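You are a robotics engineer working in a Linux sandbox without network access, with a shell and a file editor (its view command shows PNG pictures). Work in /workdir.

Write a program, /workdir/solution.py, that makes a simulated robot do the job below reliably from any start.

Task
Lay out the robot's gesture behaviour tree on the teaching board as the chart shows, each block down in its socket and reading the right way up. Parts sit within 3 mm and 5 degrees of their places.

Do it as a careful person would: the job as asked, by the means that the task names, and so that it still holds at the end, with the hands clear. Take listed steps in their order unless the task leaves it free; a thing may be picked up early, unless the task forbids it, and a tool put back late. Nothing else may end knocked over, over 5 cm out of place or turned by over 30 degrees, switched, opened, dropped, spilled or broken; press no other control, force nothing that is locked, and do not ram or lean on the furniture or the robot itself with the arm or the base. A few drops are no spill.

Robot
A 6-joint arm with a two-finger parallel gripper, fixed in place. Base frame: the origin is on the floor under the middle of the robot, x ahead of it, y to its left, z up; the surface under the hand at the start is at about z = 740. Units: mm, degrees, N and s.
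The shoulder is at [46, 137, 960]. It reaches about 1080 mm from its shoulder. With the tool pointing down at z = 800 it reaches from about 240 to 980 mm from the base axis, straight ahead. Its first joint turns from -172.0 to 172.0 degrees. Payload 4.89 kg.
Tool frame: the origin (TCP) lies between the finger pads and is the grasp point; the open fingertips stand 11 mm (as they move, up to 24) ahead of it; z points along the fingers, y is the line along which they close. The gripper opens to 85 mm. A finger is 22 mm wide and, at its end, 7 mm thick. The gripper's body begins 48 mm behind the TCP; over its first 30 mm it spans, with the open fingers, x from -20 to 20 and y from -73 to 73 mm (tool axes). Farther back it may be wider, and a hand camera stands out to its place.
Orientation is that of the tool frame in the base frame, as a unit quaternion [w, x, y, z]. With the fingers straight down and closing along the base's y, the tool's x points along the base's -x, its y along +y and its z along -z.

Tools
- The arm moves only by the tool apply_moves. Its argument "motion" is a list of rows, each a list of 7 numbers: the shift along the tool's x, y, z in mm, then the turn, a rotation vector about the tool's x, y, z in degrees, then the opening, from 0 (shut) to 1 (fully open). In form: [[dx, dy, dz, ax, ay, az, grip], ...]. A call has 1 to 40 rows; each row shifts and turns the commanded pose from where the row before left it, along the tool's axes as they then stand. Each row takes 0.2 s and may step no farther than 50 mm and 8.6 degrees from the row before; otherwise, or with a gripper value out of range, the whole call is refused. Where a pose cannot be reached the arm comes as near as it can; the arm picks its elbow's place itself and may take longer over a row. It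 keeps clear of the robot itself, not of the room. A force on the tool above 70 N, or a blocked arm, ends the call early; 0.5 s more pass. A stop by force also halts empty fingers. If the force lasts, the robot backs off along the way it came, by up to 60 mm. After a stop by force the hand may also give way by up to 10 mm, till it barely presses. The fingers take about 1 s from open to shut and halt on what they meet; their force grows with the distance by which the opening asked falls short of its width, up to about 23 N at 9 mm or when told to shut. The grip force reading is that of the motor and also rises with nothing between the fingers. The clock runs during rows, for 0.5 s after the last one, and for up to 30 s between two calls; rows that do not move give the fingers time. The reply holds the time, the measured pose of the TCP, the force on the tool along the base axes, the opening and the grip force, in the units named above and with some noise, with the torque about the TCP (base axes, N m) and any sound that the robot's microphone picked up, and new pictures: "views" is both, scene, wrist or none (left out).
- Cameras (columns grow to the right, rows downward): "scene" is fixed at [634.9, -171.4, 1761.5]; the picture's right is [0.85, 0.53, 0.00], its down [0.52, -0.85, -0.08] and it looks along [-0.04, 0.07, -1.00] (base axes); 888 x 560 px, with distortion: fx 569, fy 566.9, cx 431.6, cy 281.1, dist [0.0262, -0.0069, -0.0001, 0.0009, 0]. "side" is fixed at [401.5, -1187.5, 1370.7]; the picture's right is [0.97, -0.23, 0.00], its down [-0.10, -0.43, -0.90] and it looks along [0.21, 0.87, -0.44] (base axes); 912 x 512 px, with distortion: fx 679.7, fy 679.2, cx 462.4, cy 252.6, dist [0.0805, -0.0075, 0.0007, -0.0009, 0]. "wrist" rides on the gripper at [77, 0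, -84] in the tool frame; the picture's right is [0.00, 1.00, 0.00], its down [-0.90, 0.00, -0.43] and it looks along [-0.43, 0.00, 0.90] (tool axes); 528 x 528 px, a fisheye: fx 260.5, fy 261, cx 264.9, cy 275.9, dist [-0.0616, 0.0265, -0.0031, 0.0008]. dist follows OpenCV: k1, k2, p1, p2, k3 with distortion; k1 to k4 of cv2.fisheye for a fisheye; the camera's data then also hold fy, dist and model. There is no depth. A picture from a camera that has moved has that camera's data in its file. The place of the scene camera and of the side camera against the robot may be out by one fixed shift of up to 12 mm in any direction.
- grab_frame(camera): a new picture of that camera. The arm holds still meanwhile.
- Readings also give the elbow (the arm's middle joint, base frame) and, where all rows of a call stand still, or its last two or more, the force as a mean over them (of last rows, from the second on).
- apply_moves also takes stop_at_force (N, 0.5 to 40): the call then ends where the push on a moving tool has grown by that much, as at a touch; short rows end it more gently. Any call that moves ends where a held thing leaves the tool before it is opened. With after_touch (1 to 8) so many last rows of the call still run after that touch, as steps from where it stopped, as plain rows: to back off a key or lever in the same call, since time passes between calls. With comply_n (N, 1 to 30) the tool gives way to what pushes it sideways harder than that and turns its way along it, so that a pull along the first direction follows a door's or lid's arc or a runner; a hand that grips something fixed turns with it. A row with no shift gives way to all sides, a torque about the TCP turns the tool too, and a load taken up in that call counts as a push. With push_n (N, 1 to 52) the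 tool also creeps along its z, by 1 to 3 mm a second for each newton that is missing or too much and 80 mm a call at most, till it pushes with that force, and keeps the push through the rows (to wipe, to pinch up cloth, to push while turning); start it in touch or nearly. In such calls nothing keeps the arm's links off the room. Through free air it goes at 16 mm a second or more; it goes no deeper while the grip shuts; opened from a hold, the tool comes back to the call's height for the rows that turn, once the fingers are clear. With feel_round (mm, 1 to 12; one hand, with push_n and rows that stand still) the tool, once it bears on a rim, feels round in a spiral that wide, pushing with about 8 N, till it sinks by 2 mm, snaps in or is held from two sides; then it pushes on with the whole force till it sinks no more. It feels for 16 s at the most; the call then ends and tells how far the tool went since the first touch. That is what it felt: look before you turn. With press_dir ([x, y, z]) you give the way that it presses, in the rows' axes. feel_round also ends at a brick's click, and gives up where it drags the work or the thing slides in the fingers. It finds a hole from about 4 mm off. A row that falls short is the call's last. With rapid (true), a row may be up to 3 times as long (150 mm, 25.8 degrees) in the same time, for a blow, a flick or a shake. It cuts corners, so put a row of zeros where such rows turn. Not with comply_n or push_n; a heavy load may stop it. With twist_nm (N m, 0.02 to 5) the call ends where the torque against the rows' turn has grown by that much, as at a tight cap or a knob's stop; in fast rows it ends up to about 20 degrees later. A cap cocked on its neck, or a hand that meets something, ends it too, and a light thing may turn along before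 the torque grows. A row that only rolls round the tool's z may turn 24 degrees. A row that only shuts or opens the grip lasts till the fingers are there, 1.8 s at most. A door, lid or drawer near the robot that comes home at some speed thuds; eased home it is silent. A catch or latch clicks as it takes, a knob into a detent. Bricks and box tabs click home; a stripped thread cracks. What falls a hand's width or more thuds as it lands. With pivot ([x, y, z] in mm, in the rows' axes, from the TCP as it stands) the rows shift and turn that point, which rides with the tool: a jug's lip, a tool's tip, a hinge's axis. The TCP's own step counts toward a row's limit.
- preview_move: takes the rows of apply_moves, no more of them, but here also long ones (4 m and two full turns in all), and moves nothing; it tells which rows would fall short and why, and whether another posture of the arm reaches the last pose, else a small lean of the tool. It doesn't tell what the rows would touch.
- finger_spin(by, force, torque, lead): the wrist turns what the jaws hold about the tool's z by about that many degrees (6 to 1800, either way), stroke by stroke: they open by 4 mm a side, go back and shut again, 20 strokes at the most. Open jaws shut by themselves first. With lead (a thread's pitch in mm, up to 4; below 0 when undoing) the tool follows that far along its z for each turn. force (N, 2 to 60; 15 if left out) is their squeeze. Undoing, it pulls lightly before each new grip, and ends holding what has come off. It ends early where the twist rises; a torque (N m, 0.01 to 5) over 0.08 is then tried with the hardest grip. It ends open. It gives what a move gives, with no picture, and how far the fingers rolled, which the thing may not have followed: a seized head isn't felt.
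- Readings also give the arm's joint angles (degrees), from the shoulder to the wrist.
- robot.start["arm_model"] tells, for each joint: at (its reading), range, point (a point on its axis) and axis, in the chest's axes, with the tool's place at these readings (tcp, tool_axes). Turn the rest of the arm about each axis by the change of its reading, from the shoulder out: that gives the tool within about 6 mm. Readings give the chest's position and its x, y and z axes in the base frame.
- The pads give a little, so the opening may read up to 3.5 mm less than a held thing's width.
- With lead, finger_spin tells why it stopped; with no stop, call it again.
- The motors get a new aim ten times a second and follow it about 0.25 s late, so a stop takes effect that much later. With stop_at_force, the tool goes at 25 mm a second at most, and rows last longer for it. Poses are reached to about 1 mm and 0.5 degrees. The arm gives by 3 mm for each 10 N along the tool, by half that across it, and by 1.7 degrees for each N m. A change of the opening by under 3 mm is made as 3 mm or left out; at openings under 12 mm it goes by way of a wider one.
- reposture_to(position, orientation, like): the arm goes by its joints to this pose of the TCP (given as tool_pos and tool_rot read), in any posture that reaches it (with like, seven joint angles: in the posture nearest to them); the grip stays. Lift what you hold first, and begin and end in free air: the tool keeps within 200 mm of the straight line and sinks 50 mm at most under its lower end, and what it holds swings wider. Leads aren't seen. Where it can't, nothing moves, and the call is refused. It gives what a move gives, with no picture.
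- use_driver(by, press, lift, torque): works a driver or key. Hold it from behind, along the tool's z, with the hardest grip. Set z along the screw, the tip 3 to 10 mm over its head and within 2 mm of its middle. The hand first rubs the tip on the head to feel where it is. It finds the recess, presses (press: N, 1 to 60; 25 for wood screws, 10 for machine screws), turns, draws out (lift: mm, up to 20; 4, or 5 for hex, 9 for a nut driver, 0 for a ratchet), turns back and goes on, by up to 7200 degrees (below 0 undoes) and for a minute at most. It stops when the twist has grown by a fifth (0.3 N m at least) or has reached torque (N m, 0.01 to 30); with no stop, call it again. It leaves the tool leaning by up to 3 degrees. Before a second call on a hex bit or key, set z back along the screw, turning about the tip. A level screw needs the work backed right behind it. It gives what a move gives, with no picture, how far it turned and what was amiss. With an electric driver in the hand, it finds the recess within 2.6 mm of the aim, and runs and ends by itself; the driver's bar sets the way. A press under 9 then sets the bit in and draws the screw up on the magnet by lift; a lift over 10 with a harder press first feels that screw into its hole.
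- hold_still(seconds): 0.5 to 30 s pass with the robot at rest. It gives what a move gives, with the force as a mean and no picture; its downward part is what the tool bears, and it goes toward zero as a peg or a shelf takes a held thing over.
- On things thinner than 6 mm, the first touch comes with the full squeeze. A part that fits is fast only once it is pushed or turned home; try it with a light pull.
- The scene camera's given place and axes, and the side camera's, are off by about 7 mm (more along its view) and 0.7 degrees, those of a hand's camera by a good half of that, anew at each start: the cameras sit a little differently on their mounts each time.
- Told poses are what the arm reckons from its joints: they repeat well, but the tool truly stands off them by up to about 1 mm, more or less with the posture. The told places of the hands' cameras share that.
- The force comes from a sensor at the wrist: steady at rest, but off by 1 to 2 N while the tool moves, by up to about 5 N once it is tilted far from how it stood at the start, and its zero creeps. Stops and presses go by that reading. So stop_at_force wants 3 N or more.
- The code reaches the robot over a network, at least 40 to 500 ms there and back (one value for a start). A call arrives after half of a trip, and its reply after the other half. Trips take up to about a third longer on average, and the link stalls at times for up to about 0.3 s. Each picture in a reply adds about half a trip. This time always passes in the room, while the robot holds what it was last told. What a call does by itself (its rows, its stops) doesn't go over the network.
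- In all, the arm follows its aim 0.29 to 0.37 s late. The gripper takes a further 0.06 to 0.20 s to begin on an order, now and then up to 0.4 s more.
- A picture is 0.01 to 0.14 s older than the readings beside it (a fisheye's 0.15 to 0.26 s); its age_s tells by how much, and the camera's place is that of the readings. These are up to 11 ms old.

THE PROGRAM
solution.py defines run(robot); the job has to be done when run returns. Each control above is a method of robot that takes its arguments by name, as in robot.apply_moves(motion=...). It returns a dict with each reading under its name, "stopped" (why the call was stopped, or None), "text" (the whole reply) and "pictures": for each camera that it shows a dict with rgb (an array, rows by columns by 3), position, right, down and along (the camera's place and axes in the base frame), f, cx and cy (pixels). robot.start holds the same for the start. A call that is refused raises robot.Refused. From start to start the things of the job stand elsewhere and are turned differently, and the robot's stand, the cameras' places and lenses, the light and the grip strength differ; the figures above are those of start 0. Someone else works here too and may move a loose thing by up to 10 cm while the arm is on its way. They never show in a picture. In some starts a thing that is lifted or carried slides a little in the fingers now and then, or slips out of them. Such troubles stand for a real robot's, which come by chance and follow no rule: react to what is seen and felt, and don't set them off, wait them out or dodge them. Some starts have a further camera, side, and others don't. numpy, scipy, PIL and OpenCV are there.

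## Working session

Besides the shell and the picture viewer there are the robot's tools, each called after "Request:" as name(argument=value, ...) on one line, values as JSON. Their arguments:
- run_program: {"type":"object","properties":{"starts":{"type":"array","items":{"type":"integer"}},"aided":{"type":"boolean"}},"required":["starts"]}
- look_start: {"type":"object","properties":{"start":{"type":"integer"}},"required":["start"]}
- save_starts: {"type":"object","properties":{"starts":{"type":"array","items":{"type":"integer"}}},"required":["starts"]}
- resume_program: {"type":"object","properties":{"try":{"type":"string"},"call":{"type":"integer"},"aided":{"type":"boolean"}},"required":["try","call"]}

Start 0 reads:
time_s: 0.0
tool_pos: [529.9, 183.1, 1047.0]
tool_rot: [0.0, 0.0, 1.0, 0.0]
contact_force: [0.0, 0.0, 0.0]
torque: [0.0, 0.0, 0.0]
width: 85.2
finger_force: 0.1
joint angles: [5.9, 0.8, 0.0, 103.4, 104.2, 90.0, 5.9]
elbow: [65.1, 8.1, 1384.9]
chest position: [-0.1, 0.0, 960.0]
chest axes: [[1.0, 0.0, 0.0], [0.0, 1.0, 0.0], [0.0, 0.0, 1.0]]
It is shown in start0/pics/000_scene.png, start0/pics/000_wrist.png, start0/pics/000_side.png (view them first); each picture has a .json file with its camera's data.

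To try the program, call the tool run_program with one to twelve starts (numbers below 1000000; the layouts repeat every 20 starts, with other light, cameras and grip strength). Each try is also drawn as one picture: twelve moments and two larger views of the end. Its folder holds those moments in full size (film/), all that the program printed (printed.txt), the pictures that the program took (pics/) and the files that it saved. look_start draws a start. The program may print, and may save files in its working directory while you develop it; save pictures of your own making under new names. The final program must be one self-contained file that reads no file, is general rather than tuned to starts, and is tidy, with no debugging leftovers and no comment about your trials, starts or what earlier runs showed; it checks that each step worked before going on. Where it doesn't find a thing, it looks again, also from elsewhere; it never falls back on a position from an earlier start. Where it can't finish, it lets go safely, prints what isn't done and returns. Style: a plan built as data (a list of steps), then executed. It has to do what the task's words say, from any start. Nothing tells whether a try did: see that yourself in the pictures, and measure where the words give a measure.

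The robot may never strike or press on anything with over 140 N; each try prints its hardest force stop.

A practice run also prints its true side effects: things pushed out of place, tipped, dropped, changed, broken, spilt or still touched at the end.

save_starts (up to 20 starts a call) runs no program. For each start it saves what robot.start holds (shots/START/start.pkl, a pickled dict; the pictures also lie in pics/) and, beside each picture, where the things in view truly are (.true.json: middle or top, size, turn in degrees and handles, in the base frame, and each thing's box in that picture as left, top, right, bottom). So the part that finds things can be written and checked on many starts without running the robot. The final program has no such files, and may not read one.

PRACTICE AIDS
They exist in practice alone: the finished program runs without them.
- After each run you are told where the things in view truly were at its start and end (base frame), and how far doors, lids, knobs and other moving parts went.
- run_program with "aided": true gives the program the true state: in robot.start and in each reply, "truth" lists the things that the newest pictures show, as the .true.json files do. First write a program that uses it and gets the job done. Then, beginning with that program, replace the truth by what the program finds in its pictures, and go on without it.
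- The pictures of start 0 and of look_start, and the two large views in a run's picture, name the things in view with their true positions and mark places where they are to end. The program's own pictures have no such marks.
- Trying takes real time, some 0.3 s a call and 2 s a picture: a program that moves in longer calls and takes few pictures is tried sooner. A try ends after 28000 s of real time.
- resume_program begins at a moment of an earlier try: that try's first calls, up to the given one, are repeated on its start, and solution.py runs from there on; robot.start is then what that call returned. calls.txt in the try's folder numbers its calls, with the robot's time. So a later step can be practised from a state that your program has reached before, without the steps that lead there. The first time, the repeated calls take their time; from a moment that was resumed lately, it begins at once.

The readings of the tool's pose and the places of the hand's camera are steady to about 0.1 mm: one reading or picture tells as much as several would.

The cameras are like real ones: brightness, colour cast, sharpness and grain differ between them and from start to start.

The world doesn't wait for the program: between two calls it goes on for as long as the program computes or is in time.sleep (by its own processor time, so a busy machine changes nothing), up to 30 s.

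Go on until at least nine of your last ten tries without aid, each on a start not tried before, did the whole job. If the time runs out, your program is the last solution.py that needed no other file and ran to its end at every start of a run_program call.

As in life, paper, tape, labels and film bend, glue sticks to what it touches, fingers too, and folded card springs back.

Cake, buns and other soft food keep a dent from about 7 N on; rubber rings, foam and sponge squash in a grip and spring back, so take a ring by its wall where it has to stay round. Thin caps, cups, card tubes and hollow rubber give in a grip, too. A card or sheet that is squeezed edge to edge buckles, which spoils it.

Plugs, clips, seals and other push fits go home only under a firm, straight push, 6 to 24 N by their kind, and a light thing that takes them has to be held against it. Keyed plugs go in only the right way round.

```bash
cd /workdir; ls -laR . | head -50; cat start0/pics/*.json; nproc; free -g; python3 -c "import cv2,scipy,numpy;print(cv2.__version__,scipy.__version__,numpy.__version__)"
```

```text
.:
total 16
drwxr-xr-x  4 agent agent 4096 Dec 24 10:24 .
drwxr-xr-x 22 root  root  4096 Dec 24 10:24 ..
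drwxr-xr-x  2 agent agent 4096 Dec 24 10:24 pics
drwxr-xr-x  3 agent agent 4096 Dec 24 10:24 start0

./pics:
total 8
drwxr-xr-x 2 agent agent 4096 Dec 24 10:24 .
drwxr-xr-x 4 agent agent 4096 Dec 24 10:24 ..

./start0:
total 12
drwxr-xr-x 3 agent agent 4096 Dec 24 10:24 .
drwxr-xr-x 4 agent agent 4096 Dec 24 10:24 ..
drwxr-xr-x 2 agent agent 4096 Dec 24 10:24 pics

./start0/pics:
total 1572
drwxr-xr-x 2 agent agent   4096 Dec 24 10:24 .
drwxr-xr-x 3 agent agent   4096 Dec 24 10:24 ..
-rw-r--r-- 1 agent agent    275 Jan  1  1970 000_scene.json
-rw-r--r-- 1 agent agent 712325 Jan  1  1970 000_scene.png
-rw-r--r-- 1 agent agent    277 Jan  1  1970 000_side.json
-rw-r--r-- 1 agent agent 554236 Jan  1  1970 000_side.png
-rw-r--r-- 1 agent agent    271 Jan  1  1970 000_wrist.json
-rw-r--r-- 1 agent agent 318324 Jan  1  1970 000_wrist.png
{"position": [634.9, -171.4, 1761.5], "right": [0.8503, 0.5262, 0.0], "down": [0.5243, -0.8473, -0.0848], "along": [-0.0446, 0.0721, -0.9964], "f": 569.0, "cx": 431.6, "cy": 281.1, "fy": 566.9, "dist": [0.0262, -0.0069, -0.0001, 0.0009, 0], "model": "radial", "age_s": 0.079}{"position": [401.5, -1187.5, 1370.7], "right": [0.9724, -0.2334, 0.0], "down": [-0.1026, -0.4272, -0.8983], "along": [0.2097, 0.8735, -0.4394], "f": 679.7, "cx": 462.4, "cy": 252.6, "fy": 679.2, "dist": [0.0805, -0.0075, 0.0007, -0.0009, 0], "model": "radial", "age_s": 0.082}{"position": [452.8, 183.4, 1130.4], "right": [0.0014, 1.0, 0.0005], "down": [0.9021, -0.0015, 0.4315], "along": [0.4315, -0.0001, -0.9021], "f": 260.5, "cx": 264.9, "cy": 275.9, "fy": 261.0, "dist": [-0.0616, 0.0265, -0.0031, 0.0008], "model": "fisheye", "age_s": 0.238}2
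               total        used        free      shared  buff/cache   available
Mem:               3           0           3           0           0           3
Swap:              0           0           0
4.12.0 1.16.1 2.3.5
```

View /workdir/start0/pics/000_scene.png

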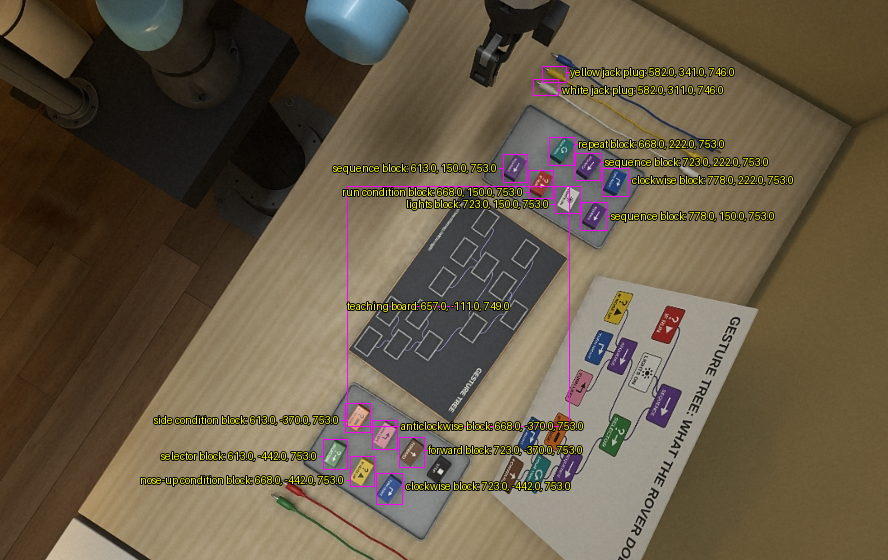

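View /workdir/start0/pics/000_wrist.png

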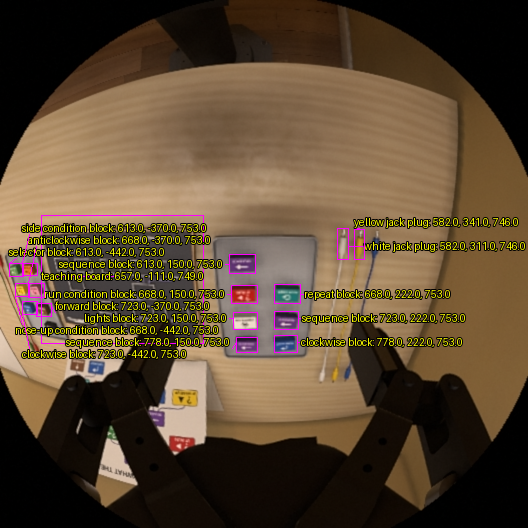

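View /workdir/start0/pics/000_side.png

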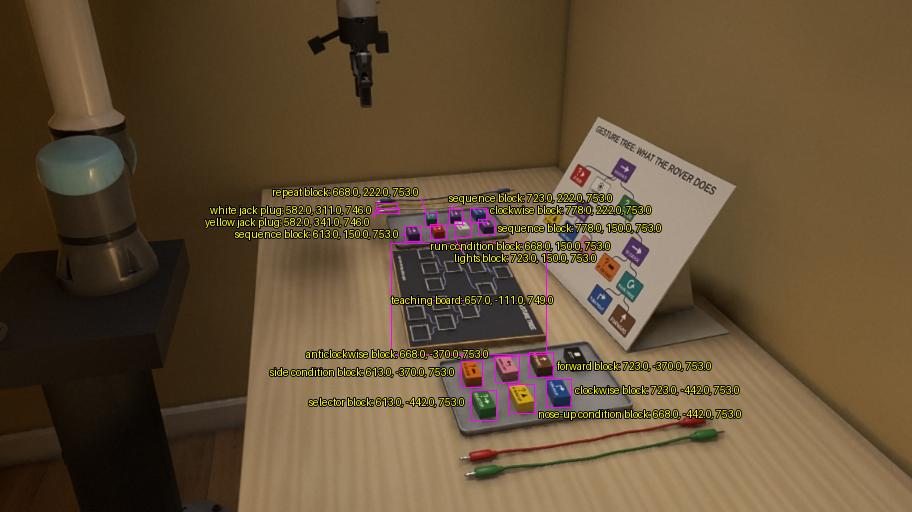

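Request:
save_starts(starts=[0,1,2,3,4,5,6,7,8,9,10,11,12,13,14,15,16,17,18,19])

```text
shots/0: start.pkl, pics/000_scene.true.json, pics/000_wrist.true.json, pics/000_side.true.json
shots/1: start.pkl, pics/000_scene.true.json, pics/000_wrist.true.json, pics/000_side.true.json
shots/2: start.pkl, pics/000_scene.true.json, pics/000_wrist.true.json, pics/000_side.true.json
shots/3: start.pkl, pics/000_scene.true.json, pics/000_wrist.true.json, pics/000_side.true.json
shots/4: start.pkl, pics/000_scene.true.json, pics/000_wrist.true.json, pics/000_side.true.json
shots/5: start.pkl, pics/000_scene.true.json, pics/000_wrist.true.json, pics/000_side.true.json
shots/6: start.pkl, pics/000_scene.true.json, pics/000_wrist.true.json, pics/000_side.true.json
shots/7: start.pkl, pics/000_scene.true.json, pics/000_wrist.true.json, pics/000_side.true.json
shots/8: start.pkl, pics/000_scene.true.json, pics/000_wrist.true.json, pics/000_side.true.json
shots/9: start.pkl, pics/000_scene.true.json, pics/000_wrist.true.json, pics/000_side.true.json
shots/10: start.pkl, pics/000_scene.true.json, pics/000_wrist.true.json, pics/000_side.true.json
shots/11: start.pkl, pics/000_scene.true.json, pics/000_wrist.true.json, pics/000_side.true.json
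shots/12: start.pkl, pics/000_scene.true.json, pics/000_wrist.true.json, pics/000_side.true.json
shots/13: start.pkl, pics/000_scene.true.json, pics/000_wrist.true.json, pics/000_side.true.json
shots/14: start.pkl, pics/000_scene.true.json, pics/000_wrist.true.json, pics/000_side.true.json
shots/15: start.pkl, pics/000_scene.true.json, pics/000_wrist.true.json, pics/000_side.true.json
shots/16: start.pkl, pics/000_scene.true.json, pics/000_wrist.true.json, pics/000_side.true.json
shots/17: start.pkl, pics/000_scene.true.json, pics/000_wrist.true.json, pics/000_side.true.json
shots/18: start.pkl, pics/000_scene.true.json, pics/000_wrist.true.json, pics/000_side.true.json
shots/19: start.pkl, pics/000_scene.true.json, pics/000_wrist.true.json, pics/000_side.true.json
```

```bash
cd /workdir; ls -R shots | head -40; ls pics; cat shots/0/pics/*scene.true.json; python3 -c "
import pickle
d=pickle.load(open('shots/0/start.pkl','rb'))
for k,v in d.items():
    if k!='pictures': print(k,v)
for k,v in d['pictures'].items(): print(k,{a:(b if a!='rgb' else b.shape) for a,b in v.items()})
"
```

```text
shots:
0
1
10
11
12
13
14
15
16
17
18
19
2
3
4
5
6
7
8
9

shots/0:
pics
start.pkl

shots/0/pics:
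000_scene.json
000_scene.png
000_scene.true.json
000_side.json
000_side.png
000_side.true.json
000_wrist.json
000_wrist.png
000_wrist.true.json

shots/1:
pics
start.pkl
{"time_s": 0.0, "things": [{"name": "teaching board", "centre": [657.0, -111.0, 749.0], "size": [360.0, 226.0, 19.0], "yaw": -93.0, "tilt": 0, "foot_top_z": [740.0, 759.0], "box": [347, 186, 569, 426]}, {"name": "sequence block", "centre": [613.0, 150.0, 753.0], "size": [40.0, 24.0, 18.0], "yaw": -89.0, "tilt": 0, "foot_top_z": [744.0, 762.0], "box": [503, 154, 527, 182]}, {"name": "run condition block", "centre": [668.0, 150.0, 753.0], "size": [40.0, 24.0, 18.0], "yaw": -88.0, "tilt": 0, "foot_top_z": [744.0, 762.0], "box": [529, 170, 553, 198]}, {"name": "lights block", "centre": [723.0, 150.0, 753.0], "size": [40.0, 24.0, 18.0], "yaw": -87.0, "tilt": 0, "foot_top_z": [744.0, 762.0], "box": [555, 186, 580, 213]}, {"name": "selector block", "centre": [613.0, -442.0, 753.0], "size": [40.0, 24.0, 18.0], "yaw": -87.0, "tilt": 0, "foot_top_z": [744.0, 762.0], "box": [323, 439, 347, 469]}, {"name": "sequence block", "centre": [723.0, 222.0, 753.0], "size": [40.0, 24.0, 18.0], "yaw": -95.0, "tilt": 0, "foot_top_z": [744.0, 762.0], "box": [575, 153, 601, 180]}, {"name": "sequence block", "centre": [778.0, 150.0, 753.0], "size": [40.0, 24.0, 18.0], "yaw": -90.0, "tilt": 0, "foot_top_z": [744.0, 762.0], "box": [581, 202, 607, 230]}, {"name": "nose-up condition block", "centre": [668.0, -442.0, 753.0], "size": [40.0, 24.0, 18.0], "yaw": -89.0, "tilt": 0, "foot_top_z": [744.0, 762.0], "box": [350, 456, 374, 486]}, {"name": "clockwise block", "centre": [723.0, -442.0, 753.0], "size": [40.0, 24.0, 18.0], "yaw": -94.0, "tilt": 0, "foot_top_z": [744.0, 762.0], "box": [376, 473, 402, 504]}, {"name": "anticlockwise block",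 "centre": [668.0, -370.0, 753.0], "size": [40.0, 24.0, 18.0], "yaw": -89.0, "tilt": 0, "foot_top_z": [744.0, 762.0], "box": [372, 420, 397, 449]}, {"name": "side condition block", "centre": [613.0, -370.0, 753.0], "size": [40.0, 24.0, 18.0], "yaw": -92.0, "tilt": 0, "foot_top_z": [744.0, 762.0], "box": [345, 403, 370, 432]}, {"name": "repeat block", "centre": [668.0, 222.0, 753.0], "size": [40.0, 24.0, 18.0], "yaw": -94.0, "tilt": 0, "foot_top_z": [744.0, 762.0], "box": [549, 137, 574, 165]}, {"name": "clockwise block", "centre": [778.0, 222.0, 753.0], "size": [40.0, 24.0, 18.0], "yaw": -86.0, "tilt": 0, "foot_top_z": [744.0, 762.0], "box": [602, 168, 628, 196]}, {"name": "forward block", "centre": [723.0, -370.0, 753.0], "size": [40.0, 24.0, 18.0], "yaw": -93.0, "tilt": 0, "foot_top_z": [744.0, 762.0], "box": [399, 437, 424, 467]}, {"name": "white jack plug", "centre": [582.0, 311.0, 746.0], "size": [12.0, 12.0, 50.0], "yaw": -90.0, "tilt": 90, "foot_top_z": [739.0, 753.0], "box": [533, 79, 558, 95]}, {"name": "yellow jack plug", "centre": [582.0, 341.0, 746.0], "size": [12.0, 12.0, 50.0], "yaw": -90.0, "tilt": 90, "foot_top_z": [739.0, 753.0], "box": [542, 66, 566, 82]}]}stopped None
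text time_s: 0.0
tool_pos: [529.9, 183.1, 1047.0]
tool_rot: [0.0, 0.0, 1.0, 0.0]
contact_force: [0.0, 0.0, 0.0]
torque: [0.0, 0.0, 0.0]
width: 85.2
finger_force: 0.1
joint angles: [5.9, 0.8, 0.0, 103.4, 104.2, 90.0, 5.9]
elbow: [65.1, 8.1, 1384.9]
chest position: [-0.1, 0.0, 960.0]
chest axes: [[1.0, 0.0, 0.0], [0.0, 1.0, 0.0], [0.0, 0.0, 1.0]]
time_s 0.0
tool_pos [529.9, 183.1, 1047.0]
tool_rot [0.0, 0.0, 1.0, 0.0]
contact_force [0.0, 0.0, 0.0]
torque [0.0, 0.0, 0.0]
width 85.2
finger_force 0.1
joint angles [5.9, 0.8, 0.0, 103.4, 104.2, 90.0, 5.9]
elbow [65.1, 8.1, 1384.9]
chest position [-0.1, 0.0, 960.0]
chest axes [[1.0, 0.0, 0.0], [0.0, 1.0, 0.0], [0.0, 0.0, 1.0]]
arm_model {'at': [5.88, 0.81, 0.0, 103.38, 104.23, 89.98, 5.9], 'range': [[-170.0, 170.0], [-95.0, 112.0], [0.0, 0.0], [2.0, 164.0], [-66.0, 273.0], [-170.0, 170.0], [-175.0, 175.0]], 'point': [[60.0, 0.0, 0.0], [45.9, 137.3, 0.0], [45.9, 137.3, 0.0], [65.3, 7.6, 425.0], [443.3, 46.5, 328.9], [430.3, 172.8, 328.9], [529.8, 183.1, 228.9]], 'axis': [[0.0, 0.0, 1.0], [-0.1024, 0.9947, 0.0], [0.0, 0.0, 0.0], [-0.1024, 0.9947, 0.0], [0.1024, -0.9947, 0.0], [-0.9947, -0.1024, -0.0007], [0.0007, 0.0004, -1.0]], 'slides': [False, False, False, False, False, False, False], 'tcp': [529.9, 183.2, 86.9], 'tool_axes': [[-1.0, 0.0003, -0.0007], [0.0003, 1.0, 0.0004], [0.0007, 0.0004, -1.0]]}
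scene {'position': array([ 634.9, -171.4, 1761.5]), 'right': array([0.8503, 0.5262, 0.    ]), 'down': array([ 0.5243, -0.8473, -0.0848]), 'along': array([-0.0446,  0.0721, -0.9964]), 'f': 569.0, 'cx': 431.6, 'cy': 281.1, 'fy': 566.9, 'dist': array([ 0.0262, -0.0069, -0.0001,  0.0009,  0.    ]), 'model': 'radial', 'age_s': 0.079, 'rgb': (560, 888, 3)}
wrist {'position': array([ 452.8,  183.4, 1130.4]), 'right': array([1.4e-03, 1.0e+00, 5.0e-04]), 'down': array([ 0.9021, -0.0015,  0.4315]), 'along': array([ 4.315e-01, -1.000e-04, -9.021e-01]), 'f': 260.5, 'cx': 264.9, 'cy': 275.9, 'fy': 261.0, 'dist': array([-0.0616,  0.0265, -0.0031,  0.0008]), 'model': 'fisheye', 'age_s': 0.238, 'rgb': (528, 528, 3)}
side {'position': array([  401.5, -1187.5,  1370.7]), 'right': array([ 0.9724, -0.2334,  0.    ]), 'down': array([-0.1026, -0.4272, -0.8983]), 'along': array([ 0.2097,  0.8735, -0.4394]), 'f': 679.7, 'cx': 462.4, 'cy': 252.6, 'fy': 679.2, 'dist': array([ 0.0805, -0.0075,  0.0007, -0.0009,  0.    ]), 'model': 'radial', 'age_s': 0.082, 'rgb': (512, 912, 3)}
```

```bash
cd /workdir; mkdir -p v; python3 -c "
import pickle,cv2,numpy as np
for g in range(5):
    ims=[]
    for s in range(4*g,4*g+4):
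        d=pickle.load(open(f'shots/{s}/start.pkl','rb'))
        p=d['pictures']
        print(s,d['tool_pos'],d['tool_rot'],d['joint angles'],{k:(v['rgb'].shape,round(v['f']),v['position'].tolist(),v['model']) for k,v in p.items()})
        im=cv2.resize(p['scene']['rgb'][:,:,::-1],(888,560))
        cv2.putText(im,str(s),(10,30),0,1,(0,255,0),2)
        ims.append(im)
    cv2.imwrite(f'v/m{g}.png',np.vstack([np.hstack(ims[:2]),np.hstack(ims[2:])]))
"
```

```text
0 [529.9, 183.1, 1047.0] [0.0, 0.0, 1.0, 0.0] [5.9, 0.8, 0.0, 103.4, 104.2, 90.0, 5.9] {'scene': ((560, 888, 3), 569, [634.9, -171.4, 1761.5], 'radial'), 'wrist': ((528, 528, 3), 260, [452.8, 183.4, 1130.4], 'fisheye'), 'side': ((512, 912, 3), 680, [401.5, -1187.5, 1370.7], 'radial')}
1 [451.2, -56.3, 997.6] [0.0, -0.001, 1.0, -0.001] [-28.0, -13.1, 0.0, 123.2, 110.1, 90.1, -28.1] {'scene': ((560, 888, 3), 759, [191.7, -184.7, 2036.6], 'radial'), 'wrist': ((528, 528, 3), 260, [374.2, -56.3, 1081.3], 'fisheye'), 'side': ((512, 912, 3), 680, [-170.5, -998.3, 1095.4], 'radial')}
2 [371.9, -348.2, 1053.5] [0.0, -0.001, 1.0, -0.001] [-64.8, -4.6, 0.0, 107.6, 103.0, 90.1, -64.9] {'scene': ((560, 888, 3), 619, [405.0, -325.1, 1736.7], 'radial'), 'wrist': ((528, 528, 3), 260, [295.1, -348.3, 1138.0], 'fisheye'), 'side': ((512, 912, 3), 669, [184.0, -970.2, 1089.3], 'radial')}
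3 [360.3, -429.9, 1034.2] [0.001, -0.001, 1.0, 0.0] [-69.9, 4.1, 0.0, 101.9, 105.9, 89.9, -70.0] {'scene': ((560, 888, 3), 759, [394.1, -155.9, 1737.0], 'radial'), 'wrist': ((528, 528, 3), 260, [283.3, -430.3, 1118.2], 'fisheye'), 'side': ((512, 912, 3), 680, [-134.0, -1123.8, 1149.1], 'radial')}
4 [421.5, 170.2, 1046.3] [0.0, 0.0, 1.0, -0.001] [5.7, -14.6, 0.0, 116.8, 102.3, 90.1, 5.7] {'scene': ((560, 888, 3), 576, [605.2, -51.0, 1753.9], 'radial'), 'wrist': ((528, 528, 3), 260, [344.6, 170.2, 1130.1], 'fisheye'), 'side': ((512, 912, 3), 680, [163.8, -902.7, 1060.3], 'radial')}
5 [540.0, 150.1, 1083.4] [0.0, 0.0, 1.0, 0.0] [1.9, -0.4, 0.0, 99.1, 98.7, 90.0, 1.9] {'scene': ((560, 888, 3), 594, [276.4, -318.1, 1701.0], 'radial'), 'wrist': ((528, 528, 3), 260, [463.3, 150.3, 1167.5], 'fisheye'), 'side': ((512, 912, 3), 630, [267.6, -921.8, 1132.0], 'radial')}
6 [547.3, 10.5, 1009.1] [0.0, 0.0, 1.0, 0.0] [-14.7, 0.0, 0.0, 109.9, 110.0, 90.0, -14.8] {'scene': ((560, 888, 3), 522, [737.6, 180.7, 1713.2], 'radial'), 'wrist': ((528, 528, 3), 260, [470.7, 10.6, 1093.1], 'fisheye'), 'side': ((512, 912, 3), 586, [478.3, -819.0, 1262.3], 'radial')}
7 [512.9, 222.8, 994.2] [0.001, 0.001, 1.0, 0.001] [10.7, 3.1, 0.0, 109.1, 112.4, 89.9, 10.8] {'scene': ((560, 888, 3), 759, [421.3, -98.5, 1742.0], 'radial'), 'wrist': ((528, 528, 3), 260, [435.9, 222.5, 1078.3], 'fisheye'), 'side': ((512, 912, 3), 680, [37.7, -689.9, 1164.7], 'radial')}
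8 [516.2, -61.8, 1053.4] [0.0, -0.001, 1.0, 0.0] [-24.7, -5.6, 0.0, 108.5, 102.9, 90.0, -24.7] {'scene': ((560, 888, 3), 759, [227.1, 20.5, 2040.2], 'radial'), 'wrist': ((528, 528, 3), 260, [439.5, -62.1, 1137.2], 'fisheye'), 'side': ((512, 912, 3), 680, [80.7, -842.5, 1164.4], 'radial')}
9 [560.0, -134.4, 1071.4] [0.001, -0.001, 1.0, 0.0] [-30.1, 2.0, 0.0, 98.6, 100.6, 90.0, -30.1] {'scene': ((560, 888, 3), 705, [454.0, -13.8, 1727.5], 'radial'), 'wrist': ((528, 528, 3), 260, [483.0, -134.6, 1154.7], 'fisheye'), 'side': ((512, 912, 3), 680, [-199.3, -913.1, 1293.8], 'radial')}
10 [409.2, -244.5, 1073.7] [0.0, 0.0, 1.0, 0.0] [-53.3, -11.2, 0.0, 110.2, 99.0, 90.0, -53.3] {'scene': ((560, 888, 3), 759, [287.7, 79.2, 1726.2], 'radial'), 'wrist': ((528, 528, 3), 260, [332.4, -244.6, 1157.7], 'fisheye'), 'side': ((512, 912, 3), 680, [43.4, -995.7, 1242.7], 'radial')}
11 [543.2, 137.8, 1037.8] [0.0, 0.0, 1.0, 0.0] [0.4, 0.9, 0.0, 104.7, 105.6, 90.0, 0.4] {'scene': ((560, 888, 3), 567, [463.7, -284.2, 1724.7], 'radial'), 'wrist': ((528, 528, 3), 260, [466.6, 137.6, 1121.5], 'fisheye'), 'side': ((512, 912, 3), 680, [96.3, -1109.9, 1263.9], 'radial')}
12 [460.5, 286.1, 1042.8] [0.0, 0.0, 1.0, 0.0] [19.7, -0.8, 0.0, 105.6, 104.9, 90.0, 19.7] {'scene': ((560, 888, 3), 562, [374.0, -298.4, 1702.1], 'radial'), 'wrist': ((528, 528, 3), 260, [383.6, 286.0, 1126.6], 'fisheye'), 'side': ((512, 912, 3), 645, [205.0, -768.3, 1171.3], 'radial')}
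13 [545.6, -92.9, 1040.6] [-0.002, -0.001, 1.0, 0.0] [-26.6, -0.3, 0.0, 105.4, 105.0, 90.1, -26.6] {'scene': ((560, 888, 3), 676, [386.9, 71.2, 1708.6], 'radial'), 'wrist': ((528, 528, 3), 260, [469.4, -92.8, 1124.5], 'fisheye'), 'side': ((512, 912, 3), 680, [-65.5, -1039.4, 1233.9], 'radial')}
14 [437.2, -149.9, 1072.4] [0.0, 0.0, 1.0, 0.0] [-41.0, -14.3, 0.0, 112.7, 98.4, 90.0, -41.0] {'scene': ((560, 888, 3), 676, [384.0, -57.0, 1731.9], 'radial'), 'wrist': ((528, 528, 3), 260, [360.0, -150.1, 1156.4], 'fisheye'), 'side': ((512, 912, 3), 680, [44.9, -779.4, 1105.0], 'radial')}
15 [586.1, -244.6, 1071.0] [0.0, -0.001, 1.0, 0.0] [-38.3, 10.6, 0.0, 89.0, 99.5, 90.0, -38.3] {'scene': ((560, 888, 3), 737, [855.5, -202.9, 1714.5], 'radial'), 'wrist': ((528, 528, 3), 260, [509.0, -244.5, 1154.8], 'fisheye'), 'side': ((512, 912, 3), 680, [11.0, -1078.9, 1323.2], 'radial')}
16 [427.3, -145.3, 1042.3] [0.002, 0.001, 1.0, 0.001] [-41.6, -15.3, 0.0, 117.9, 102.8, 89.8, -41.5] {'scene': ((560, 888, 3), 759, [389.9, -143.9, 1744.7], 'radial'), 'wrist': ((528, 528, 3), 260, [350.0, -145.4, 1126.0], 'fisheye'), 'side': ((512, 912, 3), 680, [-21.9, -1086.0, 1375.0], 'radial')}
17 [537.3, 144.1, 1005.9] [0.0, 0.0, 1.0, 0.0] [1.2, 1.7, 0.0, 108.7, 110.4, 90.0, 1.2] {'scene': ((560, 888, 3), 686, [724.2, -237.1, 1732.4], 'radial'), 'wrist': ((528, 528, 3), 260, [460.3, 143.9, 1089.7], 'fisheye'), 'side': ((512, 912, 3), 611, [366.4, -887.5, 1198.0], 'radial')}
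18 [577.4, 35.0, 1036.1] [0.0, 0.0, 1.0, 0.0] [-11.1, 3.2, 0.0, 102.6, 105.7, 90.0, -11.2] {'scene': ((560, 888, 3), 668, [262.3, -344.3, 1709.9], 'radial'), 'wrist': ((528, 528, 3), 260, [500.6, 34.8, 1120.0], 'fisheye'), 'side': ((512, 912, 3), 655, [125.8, -954.7, 1140.6], 'radial')}
19 [417.5, -224.4, 992.9] [0.0, 0.0, 1.0, 0.0] [-50.6, -8.6, 0.0, 120.4, 111.7, 90.0, -50.6] {'scene': ((560, 888, 3), 624, [385.2, -179.9, 1730.9], 'radial'), 'wrist': ((528, 528, 3), 260, [340.6, -224.2, 1077.0], 'fisheye'), 'side': ((512, 912, 3), 680, [116.1, -779.4, 1078.9], 'radial')}
```

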